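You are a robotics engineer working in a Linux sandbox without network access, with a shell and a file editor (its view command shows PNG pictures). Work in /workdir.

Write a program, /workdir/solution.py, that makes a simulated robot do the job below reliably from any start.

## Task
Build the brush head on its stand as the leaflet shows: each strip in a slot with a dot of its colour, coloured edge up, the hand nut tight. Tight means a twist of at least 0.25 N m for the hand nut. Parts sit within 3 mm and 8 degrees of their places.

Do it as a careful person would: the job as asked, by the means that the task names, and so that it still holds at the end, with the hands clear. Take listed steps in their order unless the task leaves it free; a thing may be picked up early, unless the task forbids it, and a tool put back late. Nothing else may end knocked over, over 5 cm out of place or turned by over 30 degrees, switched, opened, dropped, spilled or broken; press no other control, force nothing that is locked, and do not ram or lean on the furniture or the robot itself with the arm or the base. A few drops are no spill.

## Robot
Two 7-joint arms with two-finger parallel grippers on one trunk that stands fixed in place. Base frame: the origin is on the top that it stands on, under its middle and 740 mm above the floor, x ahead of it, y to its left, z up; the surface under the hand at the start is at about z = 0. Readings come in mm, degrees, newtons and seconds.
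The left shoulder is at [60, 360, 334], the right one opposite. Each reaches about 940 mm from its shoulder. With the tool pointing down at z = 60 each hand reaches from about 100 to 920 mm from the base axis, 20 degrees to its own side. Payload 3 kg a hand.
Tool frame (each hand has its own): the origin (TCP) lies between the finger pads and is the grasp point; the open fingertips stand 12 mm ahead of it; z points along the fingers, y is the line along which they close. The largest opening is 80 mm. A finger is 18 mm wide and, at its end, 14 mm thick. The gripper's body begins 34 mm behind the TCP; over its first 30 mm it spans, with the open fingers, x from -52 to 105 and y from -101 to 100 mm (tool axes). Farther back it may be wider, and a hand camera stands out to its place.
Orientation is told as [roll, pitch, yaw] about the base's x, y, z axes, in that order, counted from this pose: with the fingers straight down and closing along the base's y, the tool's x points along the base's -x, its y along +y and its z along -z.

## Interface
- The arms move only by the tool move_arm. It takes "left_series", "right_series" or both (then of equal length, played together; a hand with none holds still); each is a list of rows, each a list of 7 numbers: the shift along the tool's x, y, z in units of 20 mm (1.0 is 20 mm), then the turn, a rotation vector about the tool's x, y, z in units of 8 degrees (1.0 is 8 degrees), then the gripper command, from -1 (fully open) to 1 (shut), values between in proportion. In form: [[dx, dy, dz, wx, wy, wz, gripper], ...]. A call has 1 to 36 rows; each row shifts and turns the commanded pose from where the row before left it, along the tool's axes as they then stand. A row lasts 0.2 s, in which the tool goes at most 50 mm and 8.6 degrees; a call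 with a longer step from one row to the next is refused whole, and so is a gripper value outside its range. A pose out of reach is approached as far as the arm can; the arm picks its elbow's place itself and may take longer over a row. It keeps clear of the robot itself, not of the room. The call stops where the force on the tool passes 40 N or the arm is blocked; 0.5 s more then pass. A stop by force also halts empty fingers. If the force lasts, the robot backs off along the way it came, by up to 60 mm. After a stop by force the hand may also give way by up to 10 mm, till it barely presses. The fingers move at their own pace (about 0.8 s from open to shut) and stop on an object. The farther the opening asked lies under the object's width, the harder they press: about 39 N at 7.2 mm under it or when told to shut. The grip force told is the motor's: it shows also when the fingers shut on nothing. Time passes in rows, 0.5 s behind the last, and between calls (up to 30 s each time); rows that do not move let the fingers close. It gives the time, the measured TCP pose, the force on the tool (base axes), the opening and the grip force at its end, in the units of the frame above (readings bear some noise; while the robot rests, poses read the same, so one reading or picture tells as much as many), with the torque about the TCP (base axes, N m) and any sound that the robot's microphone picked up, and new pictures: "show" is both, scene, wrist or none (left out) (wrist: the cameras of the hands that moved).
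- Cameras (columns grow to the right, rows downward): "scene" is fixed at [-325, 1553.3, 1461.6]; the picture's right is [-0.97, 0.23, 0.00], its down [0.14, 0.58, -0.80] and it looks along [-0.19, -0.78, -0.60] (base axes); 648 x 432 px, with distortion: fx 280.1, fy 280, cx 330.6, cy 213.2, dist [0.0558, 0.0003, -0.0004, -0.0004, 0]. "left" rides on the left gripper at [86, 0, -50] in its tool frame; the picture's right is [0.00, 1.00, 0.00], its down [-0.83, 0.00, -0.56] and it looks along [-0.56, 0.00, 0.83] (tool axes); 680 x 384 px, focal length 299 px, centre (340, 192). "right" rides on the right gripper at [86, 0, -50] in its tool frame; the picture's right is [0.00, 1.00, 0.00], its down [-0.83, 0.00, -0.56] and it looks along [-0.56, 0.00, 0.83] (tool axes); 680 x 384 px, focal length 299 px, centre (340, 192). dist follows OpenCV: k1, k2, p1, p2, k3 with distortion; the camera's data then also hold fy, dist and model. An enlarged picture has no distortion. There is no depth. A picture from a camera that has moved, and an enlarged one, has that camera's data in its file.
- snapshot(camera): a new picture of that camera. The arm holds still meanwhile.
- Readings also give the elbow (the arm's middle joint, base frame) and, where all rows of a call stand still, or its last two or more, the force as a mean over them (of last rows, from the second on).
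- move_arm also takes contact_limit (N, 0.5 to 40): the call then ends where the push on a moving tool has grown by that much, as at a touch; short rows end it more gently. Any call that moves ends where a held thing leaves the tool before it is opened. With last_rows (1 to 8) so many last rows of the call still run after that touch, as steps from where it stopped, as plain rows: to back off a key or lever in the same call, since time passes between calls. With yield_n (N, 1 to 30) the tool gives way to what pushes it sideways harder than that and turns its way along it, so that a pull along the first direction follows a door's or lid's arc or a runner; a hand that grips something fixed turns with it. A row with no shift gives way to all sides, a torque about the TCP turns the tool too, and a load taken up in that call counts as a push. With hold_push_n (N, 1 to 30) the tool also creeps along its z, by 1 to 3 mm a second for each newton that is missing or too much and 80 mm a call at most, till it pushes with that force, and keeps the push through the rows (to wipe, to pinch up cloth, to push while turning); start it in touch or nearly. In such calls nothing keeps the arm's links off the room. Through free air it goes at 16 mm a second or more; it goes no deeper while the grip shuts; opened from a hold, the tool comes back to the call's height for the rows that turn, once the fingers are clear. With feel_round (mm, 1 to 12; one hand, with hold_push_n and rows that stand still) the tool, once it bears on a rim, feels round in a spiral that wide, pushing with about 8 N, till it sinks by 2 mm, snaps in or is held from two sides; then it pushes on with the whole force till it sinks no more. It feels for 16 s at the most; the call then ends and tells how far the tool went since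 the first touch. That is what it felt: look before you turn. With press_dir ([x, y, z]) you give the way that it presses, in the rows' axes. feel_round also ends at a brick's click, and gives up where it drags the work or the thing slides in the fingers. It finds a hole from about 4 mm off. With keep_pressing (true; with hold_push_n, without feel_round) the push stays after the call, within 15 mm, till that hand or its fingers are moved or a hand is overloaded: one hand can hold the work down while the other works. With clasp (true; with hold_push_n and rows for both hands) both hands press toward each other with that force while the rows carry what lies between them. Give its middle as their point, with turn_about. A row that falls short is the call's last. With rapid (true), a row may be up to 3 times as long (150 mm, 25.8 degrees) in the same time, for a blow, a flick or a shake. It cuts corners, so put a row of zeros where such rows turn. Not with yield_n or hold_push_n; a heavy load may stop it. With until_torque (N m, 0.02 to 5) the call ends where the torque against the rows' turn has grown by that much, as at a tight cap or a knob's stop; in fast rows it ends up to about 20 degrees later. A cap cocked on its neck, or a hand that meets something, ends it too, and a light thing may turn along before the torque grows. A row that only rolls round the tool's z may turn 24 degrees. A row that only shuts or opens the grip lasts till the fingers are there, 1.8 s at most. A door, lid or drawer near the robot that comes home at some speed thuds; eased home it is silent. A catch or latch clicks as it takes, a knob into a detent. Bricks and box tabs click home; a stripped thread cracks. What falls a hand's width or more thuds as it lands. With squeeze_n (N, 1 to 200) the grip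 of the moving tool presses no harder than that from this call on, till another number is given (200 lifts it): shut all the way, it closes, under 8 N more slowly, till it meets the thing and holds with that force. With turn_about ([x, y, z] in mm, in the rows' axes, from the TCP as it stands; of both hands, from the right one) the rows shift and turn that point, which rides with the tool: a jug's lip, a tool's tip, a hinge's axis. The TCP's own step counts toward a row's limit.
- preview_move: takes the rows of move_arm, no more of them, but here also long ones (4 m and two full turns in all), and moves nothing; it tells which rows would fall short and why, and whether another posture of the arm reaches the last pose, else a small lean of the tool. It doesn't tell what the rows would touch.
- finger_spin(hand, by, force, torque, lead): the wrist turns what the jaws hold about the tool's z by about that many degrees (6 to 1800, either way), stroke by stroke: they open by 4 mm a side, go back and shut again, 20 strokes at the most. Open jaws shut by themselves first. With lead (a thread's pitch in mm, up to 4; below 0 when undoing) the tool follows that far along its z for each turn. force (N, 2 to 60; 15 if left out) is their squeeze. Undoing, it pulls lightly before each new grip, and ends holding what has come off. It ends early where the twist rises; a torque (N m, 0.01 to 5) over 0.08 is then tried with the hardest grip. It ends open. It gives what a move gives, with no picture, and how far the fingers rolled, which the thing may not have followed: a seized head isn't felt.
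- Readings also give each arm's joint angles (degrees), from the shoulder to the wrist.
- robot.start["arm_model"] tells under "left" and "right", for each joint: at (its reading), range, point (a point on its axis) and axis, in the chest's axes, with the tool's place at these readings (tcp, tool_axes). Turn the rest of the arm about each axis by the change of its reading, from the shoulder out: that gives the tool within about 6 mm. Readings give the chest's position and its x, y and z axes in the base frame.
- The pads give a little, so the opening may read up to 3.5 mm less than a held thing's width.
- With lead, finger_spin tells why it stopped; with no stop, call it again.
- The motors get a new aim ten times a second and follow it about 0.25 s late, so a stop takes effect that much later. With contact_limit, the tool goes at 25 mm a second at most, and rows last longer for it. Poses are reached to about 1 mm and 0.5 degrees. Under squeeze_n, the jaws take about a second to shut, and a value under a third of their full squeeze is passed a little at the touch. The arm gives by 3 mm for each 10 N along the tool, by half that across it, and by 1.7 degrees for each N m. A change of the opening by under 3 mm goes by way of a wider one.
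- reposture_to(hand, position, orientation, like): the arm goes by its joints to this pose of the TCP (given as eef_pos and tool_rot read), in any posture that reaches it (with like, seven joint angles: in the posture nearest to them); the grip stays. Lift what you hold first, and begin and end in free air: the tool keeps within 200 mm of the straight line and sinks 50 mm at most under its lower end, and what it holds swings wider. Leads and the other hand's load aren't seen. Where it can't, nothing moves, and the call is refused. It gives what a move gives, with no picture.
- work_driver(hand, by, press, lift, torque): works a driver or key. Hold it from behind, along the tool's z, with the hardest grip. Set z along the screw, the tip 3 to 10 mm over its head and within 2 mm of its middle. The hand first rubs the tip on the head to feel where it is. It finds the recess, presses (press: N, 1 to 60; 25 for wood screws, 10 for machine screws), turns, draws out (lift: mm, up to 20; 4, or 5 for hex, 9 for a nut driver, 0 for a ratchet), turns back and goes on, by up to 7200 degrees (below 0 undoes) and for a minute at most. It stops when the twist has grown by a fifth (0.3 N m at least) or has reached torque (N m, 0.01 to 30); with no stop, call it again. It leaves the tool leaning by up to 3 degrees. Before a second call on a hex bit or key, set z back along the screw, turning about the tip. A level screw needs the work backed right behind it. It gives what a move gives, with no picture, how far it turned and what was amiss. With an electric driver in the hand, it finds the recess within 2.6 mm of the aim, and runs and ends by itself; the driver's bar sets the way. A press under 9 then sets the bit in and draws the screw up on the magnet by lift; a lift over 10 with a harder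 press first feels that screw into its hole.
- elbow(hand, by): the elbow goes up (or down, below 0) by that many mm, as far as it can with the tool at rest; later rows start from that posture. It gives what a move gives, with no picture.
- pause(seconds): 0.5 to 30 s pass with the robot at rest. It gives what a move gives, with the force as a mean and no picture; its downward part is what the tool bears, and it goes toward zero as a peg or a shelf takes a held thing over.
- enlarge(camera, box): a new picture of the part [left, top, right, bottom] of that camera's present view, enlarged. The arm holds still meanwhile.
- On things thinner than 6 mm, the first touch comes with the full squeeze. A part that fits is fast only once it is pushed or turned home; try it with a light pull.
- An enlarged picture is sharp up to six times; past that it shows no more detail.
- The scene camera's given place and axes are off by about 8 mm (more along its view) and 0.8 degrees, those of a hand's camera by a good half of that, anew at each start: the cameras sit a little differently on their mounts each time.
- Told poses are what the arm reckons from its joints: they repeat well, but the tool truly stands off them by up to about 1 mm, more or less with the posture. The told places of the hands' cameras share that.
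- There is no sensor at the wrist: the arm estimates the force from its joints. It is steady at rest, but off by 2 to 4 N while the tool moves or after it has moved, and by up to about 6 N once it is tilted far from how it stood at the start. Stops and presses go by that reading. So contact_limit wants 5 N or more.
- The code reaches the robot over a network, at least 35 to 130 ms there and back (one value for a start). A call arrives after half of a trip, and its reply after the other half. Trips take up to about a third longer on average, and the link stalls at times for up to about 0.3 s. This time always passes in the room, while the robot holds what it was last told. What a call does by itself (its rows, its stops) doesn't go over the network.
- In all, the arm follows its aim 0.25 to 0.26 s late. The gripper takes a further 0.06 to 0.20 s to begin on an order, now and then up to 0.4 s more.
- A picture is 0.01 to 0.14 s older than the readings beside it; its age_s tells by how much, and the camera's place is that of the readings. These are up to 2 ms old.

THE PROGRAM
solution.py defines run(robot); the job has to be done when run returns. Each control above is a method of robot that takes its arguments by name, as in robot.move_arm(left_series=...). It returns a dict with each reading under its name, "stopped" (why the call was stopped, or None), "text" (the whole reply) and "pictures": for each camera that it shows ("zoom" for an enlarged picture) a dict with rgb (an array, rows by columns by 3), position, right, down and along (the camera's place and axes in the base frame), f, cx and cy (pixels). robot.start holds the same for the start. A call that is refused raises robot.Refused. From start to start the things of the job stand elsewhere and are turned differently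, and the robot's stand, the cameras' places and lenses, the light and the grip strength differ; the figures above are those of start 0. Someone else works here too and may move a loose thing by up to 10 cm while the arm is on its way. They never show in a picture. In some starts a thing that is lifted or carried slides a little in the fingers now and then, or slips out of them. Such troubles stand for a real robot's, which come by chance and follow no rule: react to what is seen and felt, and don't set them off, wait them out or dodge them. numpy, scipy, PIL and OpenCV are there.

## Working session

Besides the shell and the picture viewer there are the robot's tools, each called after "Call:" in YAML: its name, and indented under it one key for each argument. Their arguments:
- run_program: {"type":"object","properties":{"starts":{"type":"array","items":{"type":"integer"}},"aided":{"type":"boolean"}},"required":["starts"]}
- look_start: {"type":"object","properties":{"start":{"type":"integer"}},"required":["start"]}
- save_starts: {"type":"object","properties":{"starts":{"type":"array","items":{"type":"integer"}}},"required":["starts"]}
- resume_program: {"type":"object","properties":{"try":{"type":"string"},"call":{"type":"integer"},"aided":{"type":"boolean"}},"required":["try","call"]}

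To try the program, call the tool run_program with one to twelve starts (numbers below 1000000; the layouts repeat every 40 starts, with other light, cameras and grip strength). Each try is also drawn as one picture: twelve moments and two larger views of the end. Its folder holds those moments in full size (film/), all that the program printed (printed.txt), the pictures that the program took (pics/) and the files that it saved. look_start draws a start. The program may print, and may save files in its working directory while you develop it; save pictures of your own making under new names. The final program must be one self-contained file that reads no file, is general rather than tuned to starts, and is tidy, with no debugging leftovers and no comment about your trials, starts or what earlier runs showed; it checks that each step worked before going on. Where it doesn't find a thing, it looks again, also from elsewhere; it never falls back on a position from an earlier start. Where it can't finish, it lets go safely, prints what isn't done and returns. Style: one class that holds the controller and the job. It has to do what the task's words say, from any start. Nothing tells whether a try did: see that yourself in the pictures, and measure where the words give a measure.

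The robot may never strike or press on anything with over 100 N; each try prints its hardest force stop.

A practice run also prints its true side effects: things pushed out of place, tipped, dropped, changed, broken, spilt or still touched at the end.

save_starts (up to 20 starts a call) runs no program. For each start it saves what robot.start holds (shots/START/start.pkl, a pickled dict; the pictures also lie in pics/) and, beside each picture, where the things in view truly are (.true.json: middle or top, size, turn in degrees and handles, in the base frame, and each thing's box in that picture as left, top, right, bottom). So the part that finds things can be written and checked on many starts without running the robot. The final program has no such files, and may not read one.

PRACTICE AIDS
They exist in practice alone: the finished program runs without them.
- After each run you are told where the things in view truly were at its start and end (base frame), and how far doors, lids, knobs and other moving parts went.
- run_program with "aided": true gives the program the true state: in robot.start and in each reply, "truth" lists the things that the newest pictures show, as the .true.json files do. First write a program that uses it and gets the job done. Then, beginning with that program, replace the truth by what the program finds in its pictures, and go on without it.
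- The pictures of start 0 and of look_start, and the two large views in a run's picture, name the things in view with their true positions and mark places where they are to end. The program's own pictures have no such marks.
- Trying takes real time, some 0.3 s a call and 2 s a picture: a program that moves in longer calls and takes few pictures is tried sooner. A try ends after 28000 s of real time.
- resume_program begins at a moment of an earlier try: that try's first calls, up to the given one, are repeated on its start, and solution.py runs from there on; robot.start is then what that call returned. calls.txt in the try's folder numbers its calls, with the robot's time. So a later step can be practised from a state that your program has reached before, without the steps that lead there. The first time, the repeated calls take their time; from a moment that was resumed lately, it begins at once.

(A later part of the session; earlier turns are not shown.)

```bash
cd /workdir && for d in runs/046*; do echo "== $d"; sed -n '/> push_aside/,/< push_aside/p' $d/log.txt | grep -E "= move|REFUSED|preview|  ! |< push" | grep -v "on the row's line" | sed -E 's/\(0.0s\)//' | cut -c1-130 | grep -E " 0.70 |False|REFUSED|preview|!" ; done; for s in 2 17; do grep -n "  ! " runs/046_start$s/log.txt | grep -v "as much as was asked" | cut -c1-260; done
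```

```text
== runs/046_start1
 266.2  190   = move right [392.1  95.4  55.1] 0.70 -> True ([394.0, 94.4, 55.2], [5.6, 0.7, 0.2]) 
 327.3  232   = move left [403.2  94.6  68.7] 0.70 -> True ([404.7, 94.9, 69.3], [1.2, 0.8, 0.3]) 
 459.0  329   = move right [404.   95.  131.8] 0.70 -> True ([404.6, 93.8, 131.7], [3.7, -2.6, -1.6]) 
 510.8  371   = move left [387.   94.4 143.8] 0.70 -> True ([388.5, 94.6, 143.5], [3.5, 1.1, -0.2]) 
== runs/046_start12
 219.8  139   = move right [338.3  95.4  54.6] 0.70 -> True ([336.1, 96.2, 55.0], [-3.5, 2.4, -1.3]) 
 287.2  182   = move right [327.   95.2  68.4] 0.70 -> True ([325.6, 94.9, 68.8], [-0.6, 3.9, -2.0]) 
 391.9  261   = move right [330.8  95.  131.9] 0.70 -> True ([330.1, 94.9, 132.6], [-1.5, 1.2, -0.4]) 
 447.5  303   = move left [343.2  95.5 143.8] 0.70 -> False ([341.9, 95.3, 143.9], [-1.5, -1.9, 0.6]) 
== runs/046_start13
 222.9  140   = move left [392.6 194.5  54.6] 0.70 -> True ([394.0, 195.6, 54.5], [1.5, -0.8, -0.1]) 
 285.5  182   = move right [403.4 195.1  68.7] 0.70 -> True ([404.7, 194.9, 69.5], [2.3, -1.4, -1.4]) 
 417.7  289   = move left [404.9 194.5 131.5] 0.70 -> True ([404.5, 194.8, 131.7], [-1.2, 0.5, 0.2]) 
 479.4  331   = move right [387.2 195.1 143.7] 0.70 -> True ([388.3, 194.9, 143.7], [2.6, -0.8, -0.8]) 
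== runs/046_start14
 204.2  138   = move left [392.5  95.1  55.1] 0.70 -> True ([393.9, 95.3, 54.7], [6.2, 0.8, -1.0]) 
 263.3  179   = move left [403.9  95.1  69. ] 0.70 -> True ([405.0, 94.8, 69.2], [4.5, -0.7, -1.4]) 
 412.4  304   = move right [404.2  93.8 131.9] 0.70 -> True ([404.9, 92.7, 132.8], [3.2, -0.3, -0.7]) 
 493.4  370   = move right [387.   94.2 144.3] 0.70 -> True ([388.6, 94.6, 144.0], [6.3, 0.0, 0.2]) 
== runs/046_start17
 235.6  163   = move left [392.5  95.2  54.4] 0.70 -> True ([393.2, 95.7, 55.2], [4.4, 1.7, -1.7]) 
 296.1  206   = move right [402.6  95.4  68.7] 0.70 -> True ([403.6, 95.3, 68.5], [2.8, -2.6, 1.4]) 
 384.6  279   = move right [403.5  95.2 132. ] 0.70 -> True ([404.2, 95.4, 131.8], [6.4, -1.1, 0.9]) 
 439.5  321   = move left [387.2  95.4 143.6] 0.70 -> True ([387.9, 95.2, 144.0], [3.8, -0.1, 0.3]) 
== runs/046_start19
 211.6  139   = move right [392.2  45.5  54.9] 0.70 -> True ([393.6, 44.8, 54.7], [2.2, 0.9, -2.0]) 
 270.6  181   = move left [403.2  45.4  68.8] 0.70 -> True ([403.7, 45.5, 69.1], [3.5, 1.3, -1.7]) 
 370.2  256   = move left [404.3  45.6 131.8] 0.70 -> True ([404.5, 45.7, 131.9], [2.1, -0.5, -1.0]) 
 423.5  298   = move right [386.8  45.1 143.6] 0.70 -> True ([388.3, 44.8, 143.5], [5.4, 0.8, -1.4]) 
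== runs/046_start2
 302.8  197   = move right [392.   45.1  54.8] 0.70 -> True ([393.6, 44.8, 55.5], [4.4, 0.5, -0.8]) 
 360.6  239   = move left [402.9  44.4  68.9] 0.70 -> False ([404.4, 44.4, 69.1], [2.0, 0.9, -1.5]) 
 465.5  314   = move left [399.   44.7 131.6] 0.70 -> True ([399.5, 44.3, 131.0], [1.4, 0.8, 0.8]) 
 519.4  355   = move left [386.8  44.6 143.7] 0.70 -> False ([388.2, 43.8, 143.7], [0.8, 1.2, 2.5]) 
== runs/046_start25
 199.7  138   = move right [392.   95.1  55. ] 0.70 -> True ([393.4, 95.2, 55.3], [6.5, 1.5, -0.6]) 
 303.5  212   = move left [404.   95.3  68.7] 0.70 -> True ([404.8, 95.4, 68.7], [3.9, -0.4, 2.4]) 
 392.4  286   = move right [398.7  94.9 132. ] 0.70 -> True ([399.8, 95.0, 131.5], [5.2, -1.2, 0.4]) 
 449.8  328   = move left [387.4  94.9 143.6] 0.70 -> False ([388.4, 95.1, 144.1], [2.0, 1.2, -2.2]) 
== runs/046_start3
 231.8  139   = move right [392.9 195.   55.1] 0.70 -> True ([393.7, 195.0, 55.5], [0.0, 0.3, -0.9]) 
 284.6  180   = move right [404.  194.6  68.8] 0.70 -> True ([404.7, 195.1, 69.4], [1.2, 1.4, -0.8]) 
 405.0  266   = move right [404.4 195.1 131.7] 0.70 -> True ([404.8, 195.1, 131.9], [2.8, -0.4, 0.2]) 
 462.8  308   = move left [392.6 195.3 143.6] 0.70 -> True ([392.7, 195.6, 142.7], [3.5, 0.2, -0.5]) 
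== runs/046_start4
 227.7  151   = move left [391.7  94.6  55.2] 0.70 -> False ([394.0, 95.4, 53.7], [3.3, -1.1, 0.9]) 
 281.4  192   = move left [402.8  94.9  68.7] 0.70 -> True ([404.9, 95.2, 69.2], [4.2, -2.1, 0.5]) 
 380.4  266   = move right [399.2  94.6 131.9] 0.70 -> True ([400.3, 94.4, 131.8], [1.5, 2.4, -0.8]) 
 431.9  307   = move right [387.6  95.  143.8] 0.70 -> True ([388.7, 94.8, 144.7], [5.6, 1.0, -1.6]) 
1395: 720.3  421         ! finger_spin the twist at the wrist rose to the torque asked for [] [364.6, 45.3, 159.1] [-1.2, 0.8, 0.0] 57.8
1397: 779.5  431        ! move_arm stopped in row 3 (left hand): the force on the tool passed its limit at 40 N (the readings are from after the stop); the commanded pose is now the measured one [] [363.9, 45.2, 157.4] [-1.2, 1.9, 1.7] 39.2
1243: 647.2  390         ! finger_spin the twist at the wrist rose to the torque asked for [] [365.7, 95.3, 159.4] [-0.1, 0.2, 0.3] 57.6
1245: 694.1  405        ! move_arm stopped in row 3 (left hand): the force on the tool passed its limit at 40 N (the readings are from after the stop); the commanded pose is now the measured one [] [364.5, 95.9, 156.6] [-2.1, 1.3, 2.3] 38.0
```

```bash
cd /workdir && sed -n '415,440p' runs/046_start13/calls.txt; sed -n 1270,1293p runs/046_start13/log.txt | grep -E "swing|enter|plan_mount" | cut -c1-220; for s in 1 2 3 4 12 14 17 19 25; do echo -n "$s: "; grep finger_spin runs/046_start$s/calls.txt | tr '\n' ' '; grep -E "= swing" runs/046_start$s/log.txt | tail -1 | cut -c1-120; done; for d in runs/045*; do echo -n "${d#runs/}: "; grep finger_spin $d/calls.txt | tr '\n' ' '; echo; done
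```

```text
415 589.8 s move_arm
416 589.9 s enlarge
417 590.0 s enlarge
418 590.2 s enlarge
419 591.3 s move_arm
420 592.7 s move_arm
421 593.7 s move_arm
422 594.7 s move_arm
423 597.1 s move_arm
424 597.2 s snapshot
425 657.0 s finger_spin
426 727.2 s finger_spin
427 793.2 s finger_spin
428 827.0 s finger_spin
429 828.3 s move_arm
430 828.4 s snapshot
431 829.2 s move_arm
432 830.4 s move_arm
433 831.2 s move_arm
434 832.5 s pause
435 833.6 s pause
436 834.7 s pause
437 835.8 s pause
438 836.6 s move_arm
439 837.8 s pause
440 838.9 s pause
 582.9  411    = plan_mount right nut [0.2 0.  8.4] -> (<way right c0 [365.1 195.4 163.9] lean0 yaw180>,<way right c0 [365.5 195.3 163.9] lean0 yaw-30>)  (0.0s)
 588.0  412     = swing right [  63.2   17.8    0.9  110.5   -0.2   51.3 -115.6] [329.4 194.5 229.6] -> True  (0.0s)
 588.0  413    = enter <way right c0 [365.1 195.4 163.9] lean0 yaw180> -> True  (0.0s)
1: 435 651.0 s finger_spin 436 717.2 s finger_spin 437 744.3 s finger_spin  575.1  422     = swing left [ 41.2  -9.5   0.1 146.1   0.   43.6  -3.9] [390.9  69.6 229.8] -> True  (0.0s)
2: 419 655.5 s finger_spin 420 720.3 s finger_spin 421 769.4 s finger_spin  580.5  406     = swing left [ 46.4  -4.3   0.6 140.3  -0.   43.7 -13.6] [383.1  13.7 229.8] -> True  (0.0s)
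3: 371 600.7 s finger_spin 372 667.6 s finger_spin 373 720.9 s finger_spin  524.0  358     = swing right [60.6 26.  -0.3 98.   0.1 55.5 15. ] [390.5 219.6 229.9] -> True  (0.0s)
4: 370 577.5 s finger_spin 371 646.5 s finger_spin 372 701.1 s finger_spin  498.5  357     = swing left [ 38.8 -12.7  -2.8 149.3  -0.9  44.3  66.2] [398.6 112.9 229.7] -> True  (0.0s)
12: 366 585.2 s finger_spin 367 653.3 s finger_spin 368 706.5 s finger_spin  507.3  353     = swing right [  58.1    4.6    1.4  129.    -0.2   46.6 -119.7] [329.2  96.3 230.2] -> True  (0.0s)
14: 461 665.0 s finger_spin 462 736.5 s finger_spin 463 804.3 s finger_spin  590.3  448     = swing left [  42.3  -21.5    1.5  157.8    0.3   44.  -151.7] [329.8 103.  230.3] -> True  (0.0s)
17: 388 582.2 s finger_spin 389 647.2 s finger_spin 390 674.5 s finger_spin  507.4  375     = swing left [ 41.1  -9.8   0.2 146.5   0.   43.1  -4.4] [390.   69.8 229.9] -> True  (0.0s)
19: 389 602.5 s finger_spin 390 666.9 s finger_spin 391 717.7 s finger_spin  530.7  376     = swing left [  45.8  -16.2   -0.   153.    -0.    43.2 -180.1] [340.1  71.9 229.5] -> True  (0.0s)
25: 391 574.9 s finger_spin 392 645.5 s finger_spin 393 682.6 s finger_spin  506.2  378     = swing right [  57.4    3.4    0.6  130.2   -0.5   48.1 -152.1] [334.5  78.7 230.1] -> True  (0.0s)
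045_start1023: 664 988.8 s finger_spin 665 1055.4 s finger_spin 666 1094.1 s finger_spin 
045_start1024: 614 854.2 s finger_spin 615 923.5 s finger_spin 616 963.6 s finger_spin 
045_start1025: 604 818.4 s finger_spin 605 888.8 s finger_spin 606 953.9 s finger_spin 
045_start1026: 661 928.5 s finger_spin 662 997.9 s finger_spin 663 1038.0 s finger_spin 
045_start1027: 686 935.0 s finger_spin 687 1000.6 s finger_spin 688 1040.8 s finger_spin 
045_start1028: 677 894.2 s finger_spin 678 960.5 s finger_spin 679 997.6 s finger_spin 
045_start1029: 676 941.8 s finger_spin 677 1008.8 s finger_spin 678 1037.1 s finger_spin 
045_start1030: 612 871.5 s finger_spin 613 941.6 s finger_spin 614 981.2 s finger_spin 
045_start1031: 592 782.6 s finger_spin 593 850.6 s finger_spin 594 902.0 s finger_spin 
045_start1032: 617 823.9 s finger_spin 618 887.9 s finger_spin 619 937.9 s finger_spin 
045_start1033: 602 830.3 s finger_spin 603 895.7 s finger_spin 604 933.2 s finger_spin 
045_start1034: 828 1337.9 s finger_spin 829 1406.0 s finger_spin 830 1445.0 s finger_spin 
```

View /workdir/runs/046_start13/film.png

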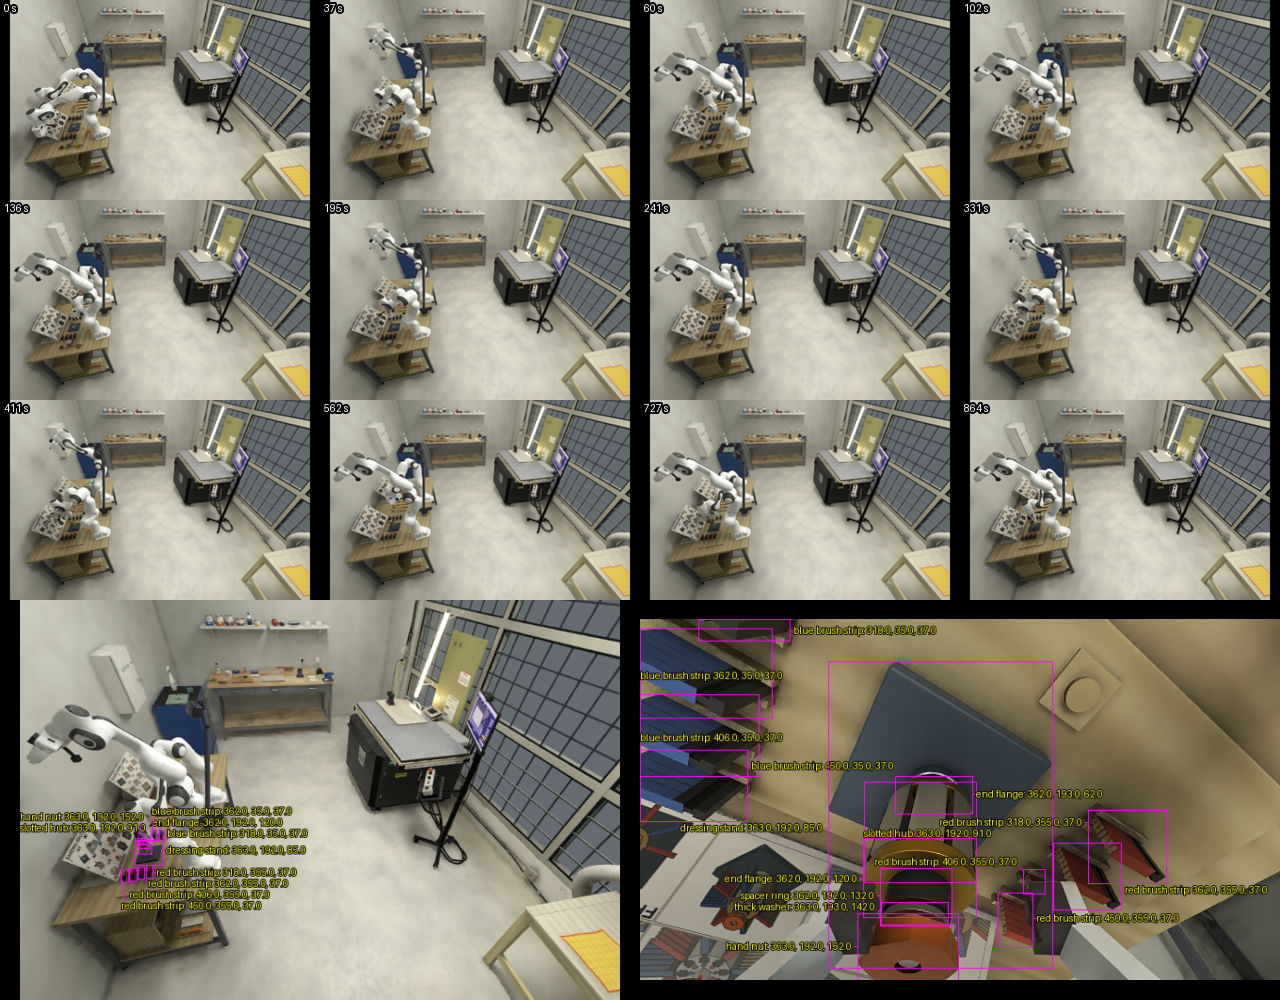

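```bash
cd /workdir; cat src/70_job.py; cat src/20_motion.py; cat src/10_head.py
```

```text
    # ------------------------------------------------------------------ the job

    def find_kit(self):
        """Finds the stand and the board roughly; gives the pictures taken."""
        for hand in HANDS:
            self.move(hand, self.drawn_back(self.aim[hand], 350))
        shots, best = [], (0.0, None)
        for hand, x, y in (("right", 290, -30), ("left", 290, 380), ("right", 330, -400), ("left", 330, 700), ("left", 420, 150)):
            if len(shots) >= 2 and best[0] > 0.5:
                break
            for shot in self.wide_look([hand], (x, y, 0), 480):
                shots.append(shot)
                best = max(best, self.spot_kit(shot), key=lambda entry: entry[0])
        if best[0] < 0.2:
            raise RuntimeError("found no stand")
        self.stand = estimate(best[1], (20, 20, 0.2, 0.05, 0.05, 6), "stand")
        self.board = best[1] @ shift(-25, 0, -BOARD_TOP)
        self.leaflet = self.spot_leaflet(shots)
        return shots

    def calibrate(self, shots):
        """Looks at the kit from all sides, which gives its pose and how the cameras sit; tells whether all fits."""
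        for hand, side in zip(HANDS, (1, -1)):
            for x, y, distance, slant, yaw in ((-70, 190, 400, 0, 0), (-20, 70, 290, 25, 0), (-20, 70, 290, 0, 75),
                                               (-20, 70, 290, 0, -75), (-20, 70, 290, 15, 170), (-90, 0, 380, 0, 0)):
                shots += self.wide_look([hand], apply(self.stand.pose, np.array([[x, side * y, 0]]))[0], distance, slant, -side * yaw)
        for lens in self.lens.values():
            lens.pose = lens.prior
        cameras = list(self.lens.values()) + [shot.wobble for shot in shots]
        for _ in range(2):
            matches = [self.coarse_match(shot, self.stand) for shot in shots]
            for _ in range(3):
                self.adjust(matches, [self.stand] + list(self.lens.values()))
        self.fit(shots, [self.stand], (6, 4, 2), cameras)
        self.board = self.stand.pose @ shift(-25, 0, -BOARD_TOP)
        strips = [estimate(self.rack_pose(colour, i), (3, 2, 0.3, 0.7, 0.3, 1), colour) for colour in COLOURS for i in range(4)]
        self.loose = list(strips)
        self.fit(shots, [self.stand] + strips, (2, 1, 0.7), cameras)
        self.board = shift(*self.stand.pose[:2, 3]) @ turn(Z, yaw_of(self.stand.pose)) @ shift(-25)
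        self.loose = [strip for strip in strips if strip.share > 0.45]
        return self.stand.share > 0.6

    def survey(self):
        """Finds the kit and all its parts."""
        shots = self.find_kit()
        if not self.calibrate(shots):
            shots = self.find_kit()
            if not self.calibrate(shots):
                raise RuntimeError("could not measure the stand")
        self.leaflet = self.spot_leaflet(shots)
        self.builders = [hand for hand in HANDS if self.plan_mount(hand, "ring", DOWN)]
        if not self.builders:
            raise RuntimeError("no arm reaches the stand")
        self.examine("washer", self.post().pose[:3, 3] + (POST_TOP + 2) * Z)
        for kind in ("hub", "flange", "nut", "ring", "washer"):
            self.look_for(kind, shots, STEPS.count(kind), [])
        for kind in NAMES:
            if len(self.loose_parts(kind)) < STEPS.count(kind):
                self.search(kind, STEPS.count(kind), self.stand.pose[:3, 3])

    def finished_head(self):
        """The parts of the head as they will stand when it is built."""
        built, self.built = self.built, []
        for kind in STEPS:
            self.built.append(estimate(self.seats(kind)[0], np.ones(6), kind))
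        built, self.built = self.built, built
        return built

    def stays_in_reach(self, part):
        """Whether the part could still be fetched with the whole head in the way."""
        built, self.built = self.built, self.finished_head()
        ways = self.plan_fetch(part)
        self.built = built
        return bool(ways)

    def clear_the_way(self):
        """Moves the parts for the last steps that the growing head would shut in."""
        for kind in STEPS[-4:]:
            for _ in range(3):
                parts = self.loose_parts(kind)
                if len(parts) < STEPS.count(kind) or any(self.stays_in_reach(part) for part in parts):
                    break
                self.shift_part(parts[0])

    def look_at_stand(self, hand):
        """Measures the stand and the hub on it from where the hand is; looks round for it if it has moved."""
        before = self.stand.pose
        tip = before[:3, 3] + TIP * Z
        shots = [self.close_shot(hand, tip - 95 * Z, 75), self.close_shot(hand, tip - 18 * Z, 26)]
        self.stand.prior = self.stand.pose = shift(*before[:2, 3], BOARD_TOP) @ turn(Z, yaw_of(before))
        self.stand.sigma = np.array([3, 3, 0.6, 0.1, 0.1, 3])
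        self.fit(shots, [self.stand], (4, 3, 2, 1.2, 0.8, 0.5))
        if self.stand.share < 0.45:
            shot = self.wide_shot(hand)
            poses = [before @ turn(Z, yaw) for yaw in range(-42, 43, 4)]
            self.stand.prior = self.stand.pose = self.rank_poses(shot, "stand", poses, 110)[0][1]
            self.stand.prior[:3, 3] = self.cast(shot, self.project(shot, self.stand.pose[:3, 3]), before[2, 3])[0]
            self.stand.sigma[:2] = 10
            self.fit([shot], [self.stand], (10, 6, 3, 1.5))
            if self.stand.share < 0.45:
                self.stand.pose = before
                return False
        for part in self.built:
            part.pose = self.stand.pose @ inv(before) @ part.pose
        return np.linalg.norm(self.stand.pose[:3, 3] - before[:3, 3]) < 8

    def look_at_hub(self, hand):
        """Measures the hub, which has some play on the spindle; tells whether it is where it was."""
        hub = next(part for part in self.built if part.kind == "hub")
        fresh = estimate(hub.pose, (2, 2, 0.3, 0.3, 0.3, 4), "hub")
        fresh.prior = shift(*hub.pose[:2, 3], self.stand.pose[2, 3] + HUB_MIDDLE) @ turn(Z, yaw_of(hub.pose))
        shot = self.close_shot(hand, hub.pose[:3, 3] + ROUND["hub"][1] / 2 * Z, 36)
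        self.built = [fresh if part is hub else part for part in self.built]
        self.fit([shot], [fresh], (2, 1.2, 0.7, 0.4))
        if fresh.share > 0.65:
            return True
        fresh.pose = hub.pose
        return False

    def lower_onto(self, seat):
        """Lowers the held part toward its seat by feel; tells whether it went on far enough to be let go."""
        part, hand = self.held, self.held.hand
        kind, base, half = part.kind, self.stand.pose[2, 3], self.drop_of(part.kind, seat)
        _, over, last = self.mount_path(kind, seat, part.in_hand)
        bottom = (last @ part.in_hand)[2, 3] - half

        def with_bottom_at(height):
            return shift(z=max(height - bottom, 0)) @ last

        if kind in COLOURS:
            entry = seat[2, 3] + half + 1
            inside, enough = entry - 9, entry - 25
        else:
            entry, inside = base + TIP, base + SHOULDER - 6
            enough = {"nut": entry - 3.5, "washer": entry - 8}.get(kind, max(base + SHOULDER - 10, bottom + 3))
        if (self.move(hand, over, 25) and self.move(hand, with_bottom_at(entry + 12), 14)
                and self.home_in(hand, with_bottom_at(entry + 6), 3) and self.home_in(hand, with_bottom_at(entry + 3), 3)
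                and self.home_in(hand, with_bottom_at(inside), 1.8, contact_limit=7) and inside > bottom):
            self.move(hand, last, 3.5, contact_limit=12)
        if not self.holds() or (self.tcp(hand) @ part.in_hand)[2, 3] - half < enough:
            return True
        self.move(hand, over, 12)
        return False

    def find_on_stand(self, hand, kind, seat):
        """The part on its seat or stuck somewhere over it, or None if the picture shows neither."""
        shot = self.close_shot(hand, seat[:3, 3] + self.drop_of(kind, seat) * Z, 55)
        spins = {"nut": range(0, 45, 5), "hub": (-4, 0, 4)}.get(kind, [0])
        pose = self.rank_poses(shot, kind, [seat @ turn(Z, spin) for spin in spins], 0)[0][1]
        part = estimate(pose, (1, 1, 0.5, 1.2, 1.2, 4), kind)
        self.fit([shot], [part], (2, 1.2, 0.7))
        if part.share < 0.8:
            reach = 50 if kind in COLOURS else self.stand.pose[2, 3] + TIP + self.drop_of(kind, seat) - seat[2, 3]
            spins = {"nut": spins, "hub": range(-40, 41, 8)}.get(kind, [0])
            poses = [seat @ shift(z=lift) @ turn(Z, spin) for lift in np.arange(3, reach, 2.0) for spin in spins]
            raised = estimate(self.rank_poses(shot, kind, poses, 1)[0][1], (1, 1, 2, 5, 5, 4), kind)
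            self.fit([shot], [raised], (2, 1.2, 0.7))
            part = raised if raised.share > part.share + 0.08 else part
        return part if part.share > 0.55 and part.seen >= 20 else None

    def check_seat(self, hand, kind, seat, fast):
        """Looks whether a part has come down to its seat, and notes it as built or, if not or not fast, as loose."""
        part = self.find_on_stand(hand, kind, seat)
        for yaw in (60, -60):
            if part is None or part.pose[2, 3] > seat[2, 3] + 2:
                viewer = self.go_look([hand], seat[:3, 3], 230, 15, yaw)
                part = self.find_on_stand(viewer, kind, seat) if viewer else part
        if part is None:
            return False
        if part.pose[2, 3] > seat[2, 3] + 2 or not fast:
            self.loose.append(part)
            return False
        part.pose = part.pose if kind == "hub" else seat
        if kind == "hub":
            part.pose[2, 3] = seat[2, 3]
        self.built.append(part)
        return True

    def go_to_stand(self):
        """Carries the held part to a view of the stand; gives the way on from there, or None."""
        part = self.held
        for _ in range(4):
            ways = self.plan_mount(part.hand, part.kind, part.in_hand) if self.holds() and self.look_in_hand() else []
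            if not ways:
                return None
            if self.enter(ways[0]):
                return ways[0]
        return None

    def mount_held(self, kind):
        """Puts the part in the hand on the stand, if it is of this kind; tells whether it sits there."""
        part, hand = self.held, self.held.hand
        way = None
        for nudge in NUDGES:
            way = way or self.go_to_stand()
            if way is None or part.kind != kind:
                break
            self.move(hand, way.path[0], 25)
            self.settle(hand)
            planned = part.in_hand
            if not (self.holds() and ((kind in COLOURS and self.look_at_hub(hand)) or self.look_at_stand(hand))
                    and self.look_in_hand() and part.kind == kind and part.in_hand[:3, 2] @ planned[:3, 2] > 0.995):
                way = None
                continue
            seat = self.seats(kind)[way.index]
            if self.lower_onto(seat @ shift(*nudge) @ shift(LEAD_IN * (kind in COLOURS))):
                return self.leave_on_stand(part, way, seat)
        if self.holds():
            self.set_down()
        return False

    def plan_push(self, part):
        """Ways to touch the rim of a seated part with the shut fingertips, each with the yaw of its push on the stand."""
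        options = list(product(self.push_yaws, (0, 18, 26, 34), range(0, 360, 90)))
        paths, tips = [], self.box_points((-9, -14, 12), (9, 14, 12), 9)
        for yaw, lean, roll in options:
            frame, tool = part.pose @ turn(Z, yaw_of(self.stand.pose) + yaw - yaw_of(part.pose)), turn(Y, -lean) @ turn(Z, roll) @ DOWN
            ahead, _, height = max(apply(tool, tips), key=lambda point: point[0])
            touch = shift(-ROUND[part.kind][0] - ahead, 0, -height) @ tool
            beside = frame @ shift(-8) @ touch
            paths.append([shift(z=CARRY_HEIGHT - beside[2, 3]) @ beside, beside, frame @ touch])
        ways = [way for hand in self.builders
                for way in self.plan(hand, paths, [0.1 * lean + 4 * (hand in self.parked) for _, lean, _ in options], 0, part)]
        return [(way, options[way.index][0]) for way in sorted(ways, key=lambda way: way.cost)]

    def push_aside(self, part):
        """Takes up the play of a ring or flange, all to one side, so that their inner rims bear on each other under the nut."""
        for way, yaw in self.plan_push(part):
            hand, (start, beside, touch) = way.hand, way.path
            if not self.enter(way):
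                continue
            self.set_jaws(hand, 0)
            reached = self.move(hand, shift(z=25) @ beside, 20) and self.home_in(hand, beside, 4, contact_limit=10)
            if reached:
                self.home_in(hand, shift(*3 * unit(touch[:3, 3] - beside[:3, 3])) @ touch, 0.7, contact_limit=7)
                self.move(hand, beside, 2)
            self.move(hand, start, 20)
            self.set_jaws(hand, 80)
            if reached:
                self.push_yaws = (yaw,)
                return

    def grip_nut(self, hand, seat):
        """Takes the seated nut with the hardest grip, the wrist turned back far enough for a quarter turn."""
        arm = self.arm[hand]
        limit = arm.high[6] if arm.axes[6] @ arm.tool[:3, 2] > 0 else arm.low[6]
        back = max(105 - abs(limit - self.joints(hand)[6]), 0)
        grip = shift(*seat[:3, 3] + 5 * Z) @ turn(Z, yaw_of(self.aim[hand] @ DOWN) + back) @ DOWN
        self.set_jaws(hand, 54)
        if self.move(hand, grip, 4):
            self.home_in(hand, grip, 1)
        self.set_jaws(hand, 0)

    def nut_stands_fast(self, hand):
        """Turns the gripped nut on in small steps; tells whether the twist grew hard or the pads slid round its corners."""
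        openings, self.nut_twist = [self.now[hand + "_opening"]], 0.0
        while len(openings) <= 30 and self.nut_twist < HARD and self.move(hand, self.aim[hand] @ turn(Z, 3)):
            openings.append(self.now[hand + "_opening"])
            self.nut_twist = max(self.nut_twist, self.twist(hand))
        return self.nut_twist >= HARD or (openings - np.minimum.accumulate(openings)).max() > 1

    def tighten(self, hand, seat):
        """Spins the nut down and turns it home; tells whether it is tight."""
        self.spin(hand, 1, FIRM)
        if self.jaw[hand] < 45:
            return False
        self.grip_nut(hand, seat)
        # A weak grip passes on more twist in brisk turns than in slow ones.
        for _ in range(4 if self.now[hand + "_gripper_force"] < WEAK_GRIP else 0):
            self.roll(hand, 92)
            self.grip_nut(hand, seat)
        return self.nut_stands_fast(hand)

    def leave_on_stand(self, part, way, seat):
        """Lets go of a part that is on its way down, a nut after tightening it, and checks that it is seated."""
        hand = part.hand
        fast = part.kind != "nut" or (self.held is not None and self.tighten(hand, seat))
        if self.held is not None:
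            self.let_go()
        self.move(hand, shift(z=way.path[1][2, 3] - self.aim[hand][2, 3]) @ self.aim[hand], 15)
< truncated lines 282-591 >
...hand_cost(paths[rows, -1], opening, target)
            rows, near = rows[np.isfinite(near)], near[np.isfinite(near)]
            if len(rows):
                arm, joints = self.arm_cost(hand, paths[rows])
                ways += [Record(hand=hand, index=row, path=paths[row], joints=joints[i], cost=costs[row] + near[i] + arm[i],
                                checked=False) for i, row in enumerate(rows) if np.isfinite(arm[i])]
            ways.sort(key=lambda way: way.cost)
            ways = self.with_free_course(ways, opening, target, enough)
        return ways[:enough]

    def with_free_course(self, ways, opening, target, enough):
        """Drops the leading ways on which the hand would touch something before their last pose."""
        kept = []
        for i, way in enumerate(ways):
            if len(kept) == enough:
                return kept + ways[i:]
            if not way.checked:
                course = [pose for a, b in zip(way.path, way.path[1:]) for pose in self.between(a, b, 14)[:-1]]
                way.checked = not course or np.isfinite(self.hand_cost(np.array(course), opening, target)).all()
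            if way.checked:
                kept.append(way)
        return kept

    @staticmethod
    def between(start, end, step):
        """Poses along the straight way from start to end, without the start."""
        twist = Rotation.from_matrix(start[:3, :3].T @ end[:3, :3]).as_rotvec(degrees=True)
        move = end[:3, 3] - start[:3, 3]
        count = int(np.ceil(max(np.linalg.norm(move) / step, np.linalg.norm(twist) / 8, 0.5)))
        return [shift(*move * k / count) @ start @ turn(twist, k / count) for k in range(1, count + 1)]

    # ------------------------------------------------------------------ motion

    @staticmethod
    def other(hand):
        return HANDS[1 - HANDS.index(hand)]

    def tcp(self, hand):
        pose = shift(*self.now[hand + "_eef_pos"])
        pose[:3, :3] = Rotation.from_euler("xyz", self.now[hand + "_tool_rot"], degrees=True).as_matrix()
        return pose @ DOWN

    def joints(self, hand):
        return np.array(self.now[hand + "_joint angles"], float)

    def rows(self, hand, poses):
        """The rows of move_arm that lead from the commanded pose through the poses."""
        rows, last = [], self.aim[hand]
        for pose in poses:
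            step = inv(last) @ pose
            twist = Rotation.from_matrix(step[:3, :3]).as_rotvec(degrees=True)
            rows.append([float(value) for value in (*step[:3, 3] / 20, *twist / 8, 1 - self.jaw[hand] / 40)])
            last = pose
        return rows

    def move(self, hand, target, step=35.0, **options):
        """Moves the tool straight to the target; tells whether it got there without a stop."""
        self.parked.discard(hand)
        poses = self.between(self.aim[hand], target, step)
        for begin in range(0, len(poses), 36):
            batch, start = poses[begin:begin + 36], self.aim[hand]
            self.now = self.robot.move_arm(**{hand + "_series": self.rows(hand, batch)}, **options)
            here, stop = self.tcp(hand), self.now["stopped"]
            if stop and "on the row's line" in stop:
                way = batch[-1][:3, 3] - start[:3, 3]
                share = np.clip((here[:3, 3] - start[:3, 3]) @ way / max(way @ way, 1e-9), 0, 1)
                self.aim[hand] = shift(*start[:3, 3] + share * way - batch[-1][:3, 3]) @ batch[int(share * (len(batch) - 1))]
                self.aim[hand][:3, 3] = start[:3, 3] + share * way
                return False
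            if stop or np.linalg.norm(here[:3, 3] - batch[-1][:3, 3]) > 6:
                self.aim[hand] = here
                return False
            self.aim[hand] = batch[-1]
        return True

    def home_in(self, hand, target, step, **options):
        """Like move, but makes up for how far the tool stands off its commanded place."""
        self.aim[hand] = shift(*self.tcp(hand)[:3, 3] - self.aim[hand][:3, 3]) @ self.aim[hand]
        return self.move(hand, target, step, **options)

    def set_jaws(self, hand, opening):
        self.jaw[hand] = float(np.clip(opening, 0, 80))
        self.now = self.robot.move_arm(**{hand + "_series": self.rows(hand, [self.aim[hand]])})

    def spin(self, hand, sense, torque):
        """Spins the nut down (1) or up (-1) its thread till something stops it."""
        for _ in range(6):
            self.now = self.robot.finger_spin(hand=hand, by=1200 * sense, force=15, torque=torque, lead=THREAD_PITCH * sense)
            self.aim[hand], self.jaw[hand] = self.tcp(hand), self.now[hand + "_opening"]
            if self.now["stopped"]:
                break

    def roll(self, hand, angle):
        """Rolls the tool briskly round its own z."""
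        poses = [self.aim[hand] @ turn(Z, angle * k / 4) for k in range(1, 5)]
        self.now = self.robot.move_arm(**{hand + "_series": self.rows(hand, poses)})
        self.aim[hand] = self.tcp(hand) if self.now["stopped"] else poses[-1]

    def twist(self, hand):
        """The twist about the upright that the resting hand bears, as a mean of some readings."""
        return np.mean([self.robot.pause(seconds=0.5)[hand + "_ft_torque"][2] for _ in range(4)])

    def in_reach(self, hand, poses):
        """Asks the robot whether the arm can follow the poses from where it stands."""
        return "fall short" not in self.robot.preview_move(**{hand + "_series": self.rows(hand, poses)})["text"]

    def reposture(self, hand, joints, pose=None):
        pose = self.forward(hand, joints[None])[0][0] if pose is None else pose
        angles = Rotation.from_matrix((pose @ DOWN)[:3, :3]).as_euler("xyz", degrees=True)
        try:
            self.now = self.robot.reposture_to(hand=hand, position=pose[:3, 3].tolist(), orientation=angles.tolist(),
                                               like=joints.tolist())
        except self.robot.Refused:
            return False
        self.parked.discard(hand)
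        arrived = not self.now["stopped"] and np.linalg.norm(self.tcp(hand)[:3, 3] - pose[:3, 3]) < 4
        self.aim[hand] = self.berth[hand] = pose if arrived else self.tcp(hand)
        return arrived

    def sweep_is_free(self, hand, *stations):
        """Whether the arm and its load stay clear of the room while the joints go evenly from one posture to the next."""
        postures = np.vstack([np.linspace(start, end, 20) for start, end in zip(stations, stations[1:])])
        poses, links = self.forward(hand, postures)[0], self.link_gap(hand, postures)
        points = [self.finger_points(self.jaw[hand])[::4], self.palm_points()[::2]]
        if self.held is not None and self.held.hand == hand:
            points.append(self.part_points(self.held.kind, self.held.in_hand))
        gaps = self.gap(apply(poses, np.vstack(points)), self.ground() + self.fixtures() + self.things()).min(1)
        return gaps.min() > min(20.0, gaps[0] - 3, gaps[-1] - 3) and links.min() > min(0.0, links[0], links[-1]) - 3

    def sweep(self, hand, joints, pose):
        """Goes by the joints to a posture, over a raised posture if the direct way is barred."""
        if self.sweep_is_free(hand, self.joints(hand), joints) and self.reposture(hand, joints, pose):
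            return True
        start = self.joints(hand)
        for back, share in product((0, 15, 30), (0.25, 0.5, 0.8)):
            over = (start + joints) / 2
            over[1:6] += share * (PARKED - over)[1:6]
            over[1] -= back
            if self.sweep_is_free(hand, start, over, joints):
                return self.reposture(hand, over) and self.reposture(hand, joints, pose)
        return False

    def swing(self, hand, joints, pose=None):
        """Sweeps to a posture.

        An arm that cannot leave its place first goes back to where it came in, up and off the wall, or to its last posture.
        """
        start, berth = self.joints(hand), self.berth[hand]
        if self.sweep(hand, joints, pose):
            return True
        if np.abs(self.joints(hand) - start).max() > 1 or hand in self.parked:
            return False
        for refuge in (berth, self.drawn_back(berth, berth[2, 3] + 70)):
            course = np.array(self.between(self.aim[hand], refuge, 20)[1:])
            if (len(course) and np.isfinite(self.hand_cost(course, 80)).all() and self.in_reach(hand, [refuge])
                    and self.move(hand, refuge) and self.sweep(hand, joints, pose)):
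                return True
        return (self.held is None and bool(self.trail[hand]) and self.sweep(hand, self.trail[hand].pop(), None)
                and self.sweep(hand, joints, pose))

    @staticmethod
    def drawn_back(pose, height):
        """The pose moved well off the wall, and up to the height."""
        return shift(min(470 - pose[0, 3], 0), 0, max(height - pose[2, 3], 0)) @ pose

    def rise(self, hand, height=CARRY_HEIGHT):
        """Lifts the tool to the height, backing out along its fingers if it cannot go straight up."""
        here = self.aim[hand]
        lift = height - here[2, 3]
        if lift < 3:
            return
        ways = [shift(z=lift) @ here, here @ shift(z=lift / min(here[2, 2], -0.5))]
        self.move(hand, next((way for way in ways if self.in_reach(hand, [way])), ways[0]))

    def park(self, hand):
        if hand not in self.parked:
            self.rise(hand)
            if not any(self.swing(hand, PARKED) for _ in range(5)):
                raise RuntimeError(f"the {hand} arm cannot get out of the way")
            self.parked.add(hand)
            self.trail[hand] = []

    def enter(self, way):
        """Brings the arm to the first pose of a planned way; tells whether it can follow the rest."""
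        self.park(self.other(way.hand))
        self.rise(way.hand, min(CARRY_HEIGHT, way.path[0][2, 3]))
        before = self.joints(way.hand)
        if not self.swing(way.hand, way.joints, way.path[0]):
            if "left the tool" not in (self.now["stopped"] or ""):
                self.setbacks.append((way.hand, way.path[0]))
            return False
        self.trail[way.hand].append(before)
        if len(way.path) > 1 and not self.in_reach(way.hand, way.path[1:]):
            self.setbacks += [(way.hand, way.path[-1])] * 2
            return False
        return True

"""Builds the sanding brush head on its stand with two arms and their hand cameras.

Lengths are in mm and angles in degrees; poses are 4 x 4 matrices in the base frame.
"""
from itertools import product
from types import SimpleNamespace as Record

import cv2
import numpy as np
from scipy.spatial.transform import Rotation

HANDS = ("left", "right")
X, Y, Z = np.eye(3)
DOWN = np.diag([-1.0, 1.0, -1.0, 1.0])
PARKED = np.array([0.0, -30, 0, 80, 0, 80, 0])
CARRY_HEIGHT = 215.0
WOBBLE = (0.3, 0.3, 0.3, 0.04, 0.04, 0.04)

# The kit, from the leaflet and the parts' sizes. Radius and height of the round parts:
ROUND = {"ring": (16.0, 16.0), "flange": (28.0, 8.0), "hub": (29.0, 50.0), "washer": (15.0, 4.0), "nut": (20.0, 16.0)}
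BORE = {"ring": 9.15, "flange": 9.1, "washer": 5.35, "nut": 5.4}
CHAMFER = {"ring": 0.14, "flange": 0.12, "washer": 0.115, "nut": 0.1}
DOT_RADIUS = 13.17
STRIP = np.array([58.0, 9.4, 49.5])
AROUND_HOLDER = np.array([*product([-31.5], (-7, 7), (-22, -8, 8, 22)), *product((-27, -12), (-7, 7), (-27.2, 27.2))])
COLOURS = ("red", "blue")
STEPS = ("ring", "flange", "hub") + ("red",) * 4 + ("blue",) * 4 + ("flange", "ring", "washer", "nut")
NAMES = {"ring": "spacer ring", "flange": "end flange", "hub": "hub", "red": "red strip", "blue": "blue strip",
         "washer": "washer", "nut": "hand nut"}
THREAD_PITCH = 1.5
# The twists in N m up to which the nut is spun and then turned; they leave room for the error of the wrist's reading.
FIRM, HARD = 0.5, 0.58
WEAK_GRIP = 28.0
# Heights over the underside of the stand:
PLATE, COLLAR, HUB_MIDDLE, SHOULDER, TIP = 18.0, 30.0, 79.2, 126.0, 146.0
BOARD_TOP, POST_TOP = 12.0, 20.0
GRID = 2.0
SLOT_RADIUS, LEAD_IN = 46.8, 0.7
MOST_LEAN = 53

# How many mm of its height the pads should cover on each part, best first.
OVERLAPS = {"ring": (14, 11, 8), "flange": (6.4, 5.2, 9, 13), "hub": (24, 18, 12), "washer": (7.5, 6, 2.6), "nut": (12, 9.5, 7),
            "red": (19, 14.5, 10.5, 7.8), "blue": (19, 14.5, 10.5, 7.8)}
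# How far a part may lean in the fingers and still be mounted without a new grip.
MOST_PITCH = {"ring": 24, "flange": 16, "hub": 16, "washer": 24, "nut": 4, "red": 40, "blue": 40}
# Offsets along the seat's x and y for further tries when a part doesn't go on.
NUDGES = ((0, 0), (0.8, 0), (-0.8, 0), (0, 0.9), (0, -0.9), (1.6, 0), (-1.6, 0), (0.8, 0.9), (0.8, -0.9))


def shift(x=0.0, y=0.0, z=0.0):
    pose = np.eye(4)
    pose[:3, 3] = x, y, z
    return pose


def turn(axis, angle):
    pose = np.eye(4)
    pose[:3, :3] = Rotation.from_rotvec(np.multiply(axis, angle), degrees=True).as_matrix()
    return pose


def apply(pose, points):
    return points @ np.swapaxes(pose[..., :3, :3], -1, -2) + pose[..., None, :3, 3]


def unit(vectors):
    return vectors / np.maximum(np.linalg.norm(vectors, axis=-1, keepdims=True), 1e-9)


def tilt_of(pose):
    return np.degrees(np.arccos(np.clip(pose[..., 2, 2], -1, 1)))


def yaw_of(pose):
    return np.degrees(np.arctan2(pose[..., 1, 0], pose[..., 0, 0]))


def ramp(values, start, end):
    return np.clip((values - start) / (end - start), 0, 1)


def wrap(angle, period=360.0):
    return (angle + period / 2) % period - period / 2


def estimate(pose, sigma, kind=None):
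    """An uncertain pose, with the spread of its shifts and turns along its own axes."""
    return Record(kind=kind, pose=pose, prior=pose, sigma=np.array(sigma, float), share=0.0, seen=0, flat=False)


inv = np.linalg.inv


class BrushHeadJob:
    """The controller of both arms and the job that they do."""

    def __init__(self, robot):
        self.robot = robot
        self.now = robot.start
        self.arm = {hand: self.read_arm_model(hand) for hand in HANDS}
        self.aim = {hand: self.tcp(hand) for hand in HANDS}
        self.berth = dict(self.aim)
        self.trail = {hand: [] for hand in HANDS}
        self.jaw = {hand: 80.0 for hand in HANDS}
        self.lens = {hand: estimate(np.eye(4), (5, 5, 5, 0.8, 0.8, 0.8)) for hand in HANDS}
        self.mount = {hand: inv(self.tcp(hand)) @ self.told_camera(self.now["pictures"][hand]) for hand in HANDS}
        self.frame = np.shape(self.now["pictures"]["left"]["rgb"])[:2]
        self.focal = self.now["pictures"]["left"]["f"]
        self.wood = {}
        self.parked = set()
        self.builders = HANDS
        self.held = None
        self.board = None
        self.leaflet = None
        self.stand = None
        self.loose = []
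        self.built = []
        self.setbacks = []
        self.last_seen = None
        self.nut_twist = 0.0
        self.push_yaws = (0, 90, 180, 270)
        self.outlines = {}
```

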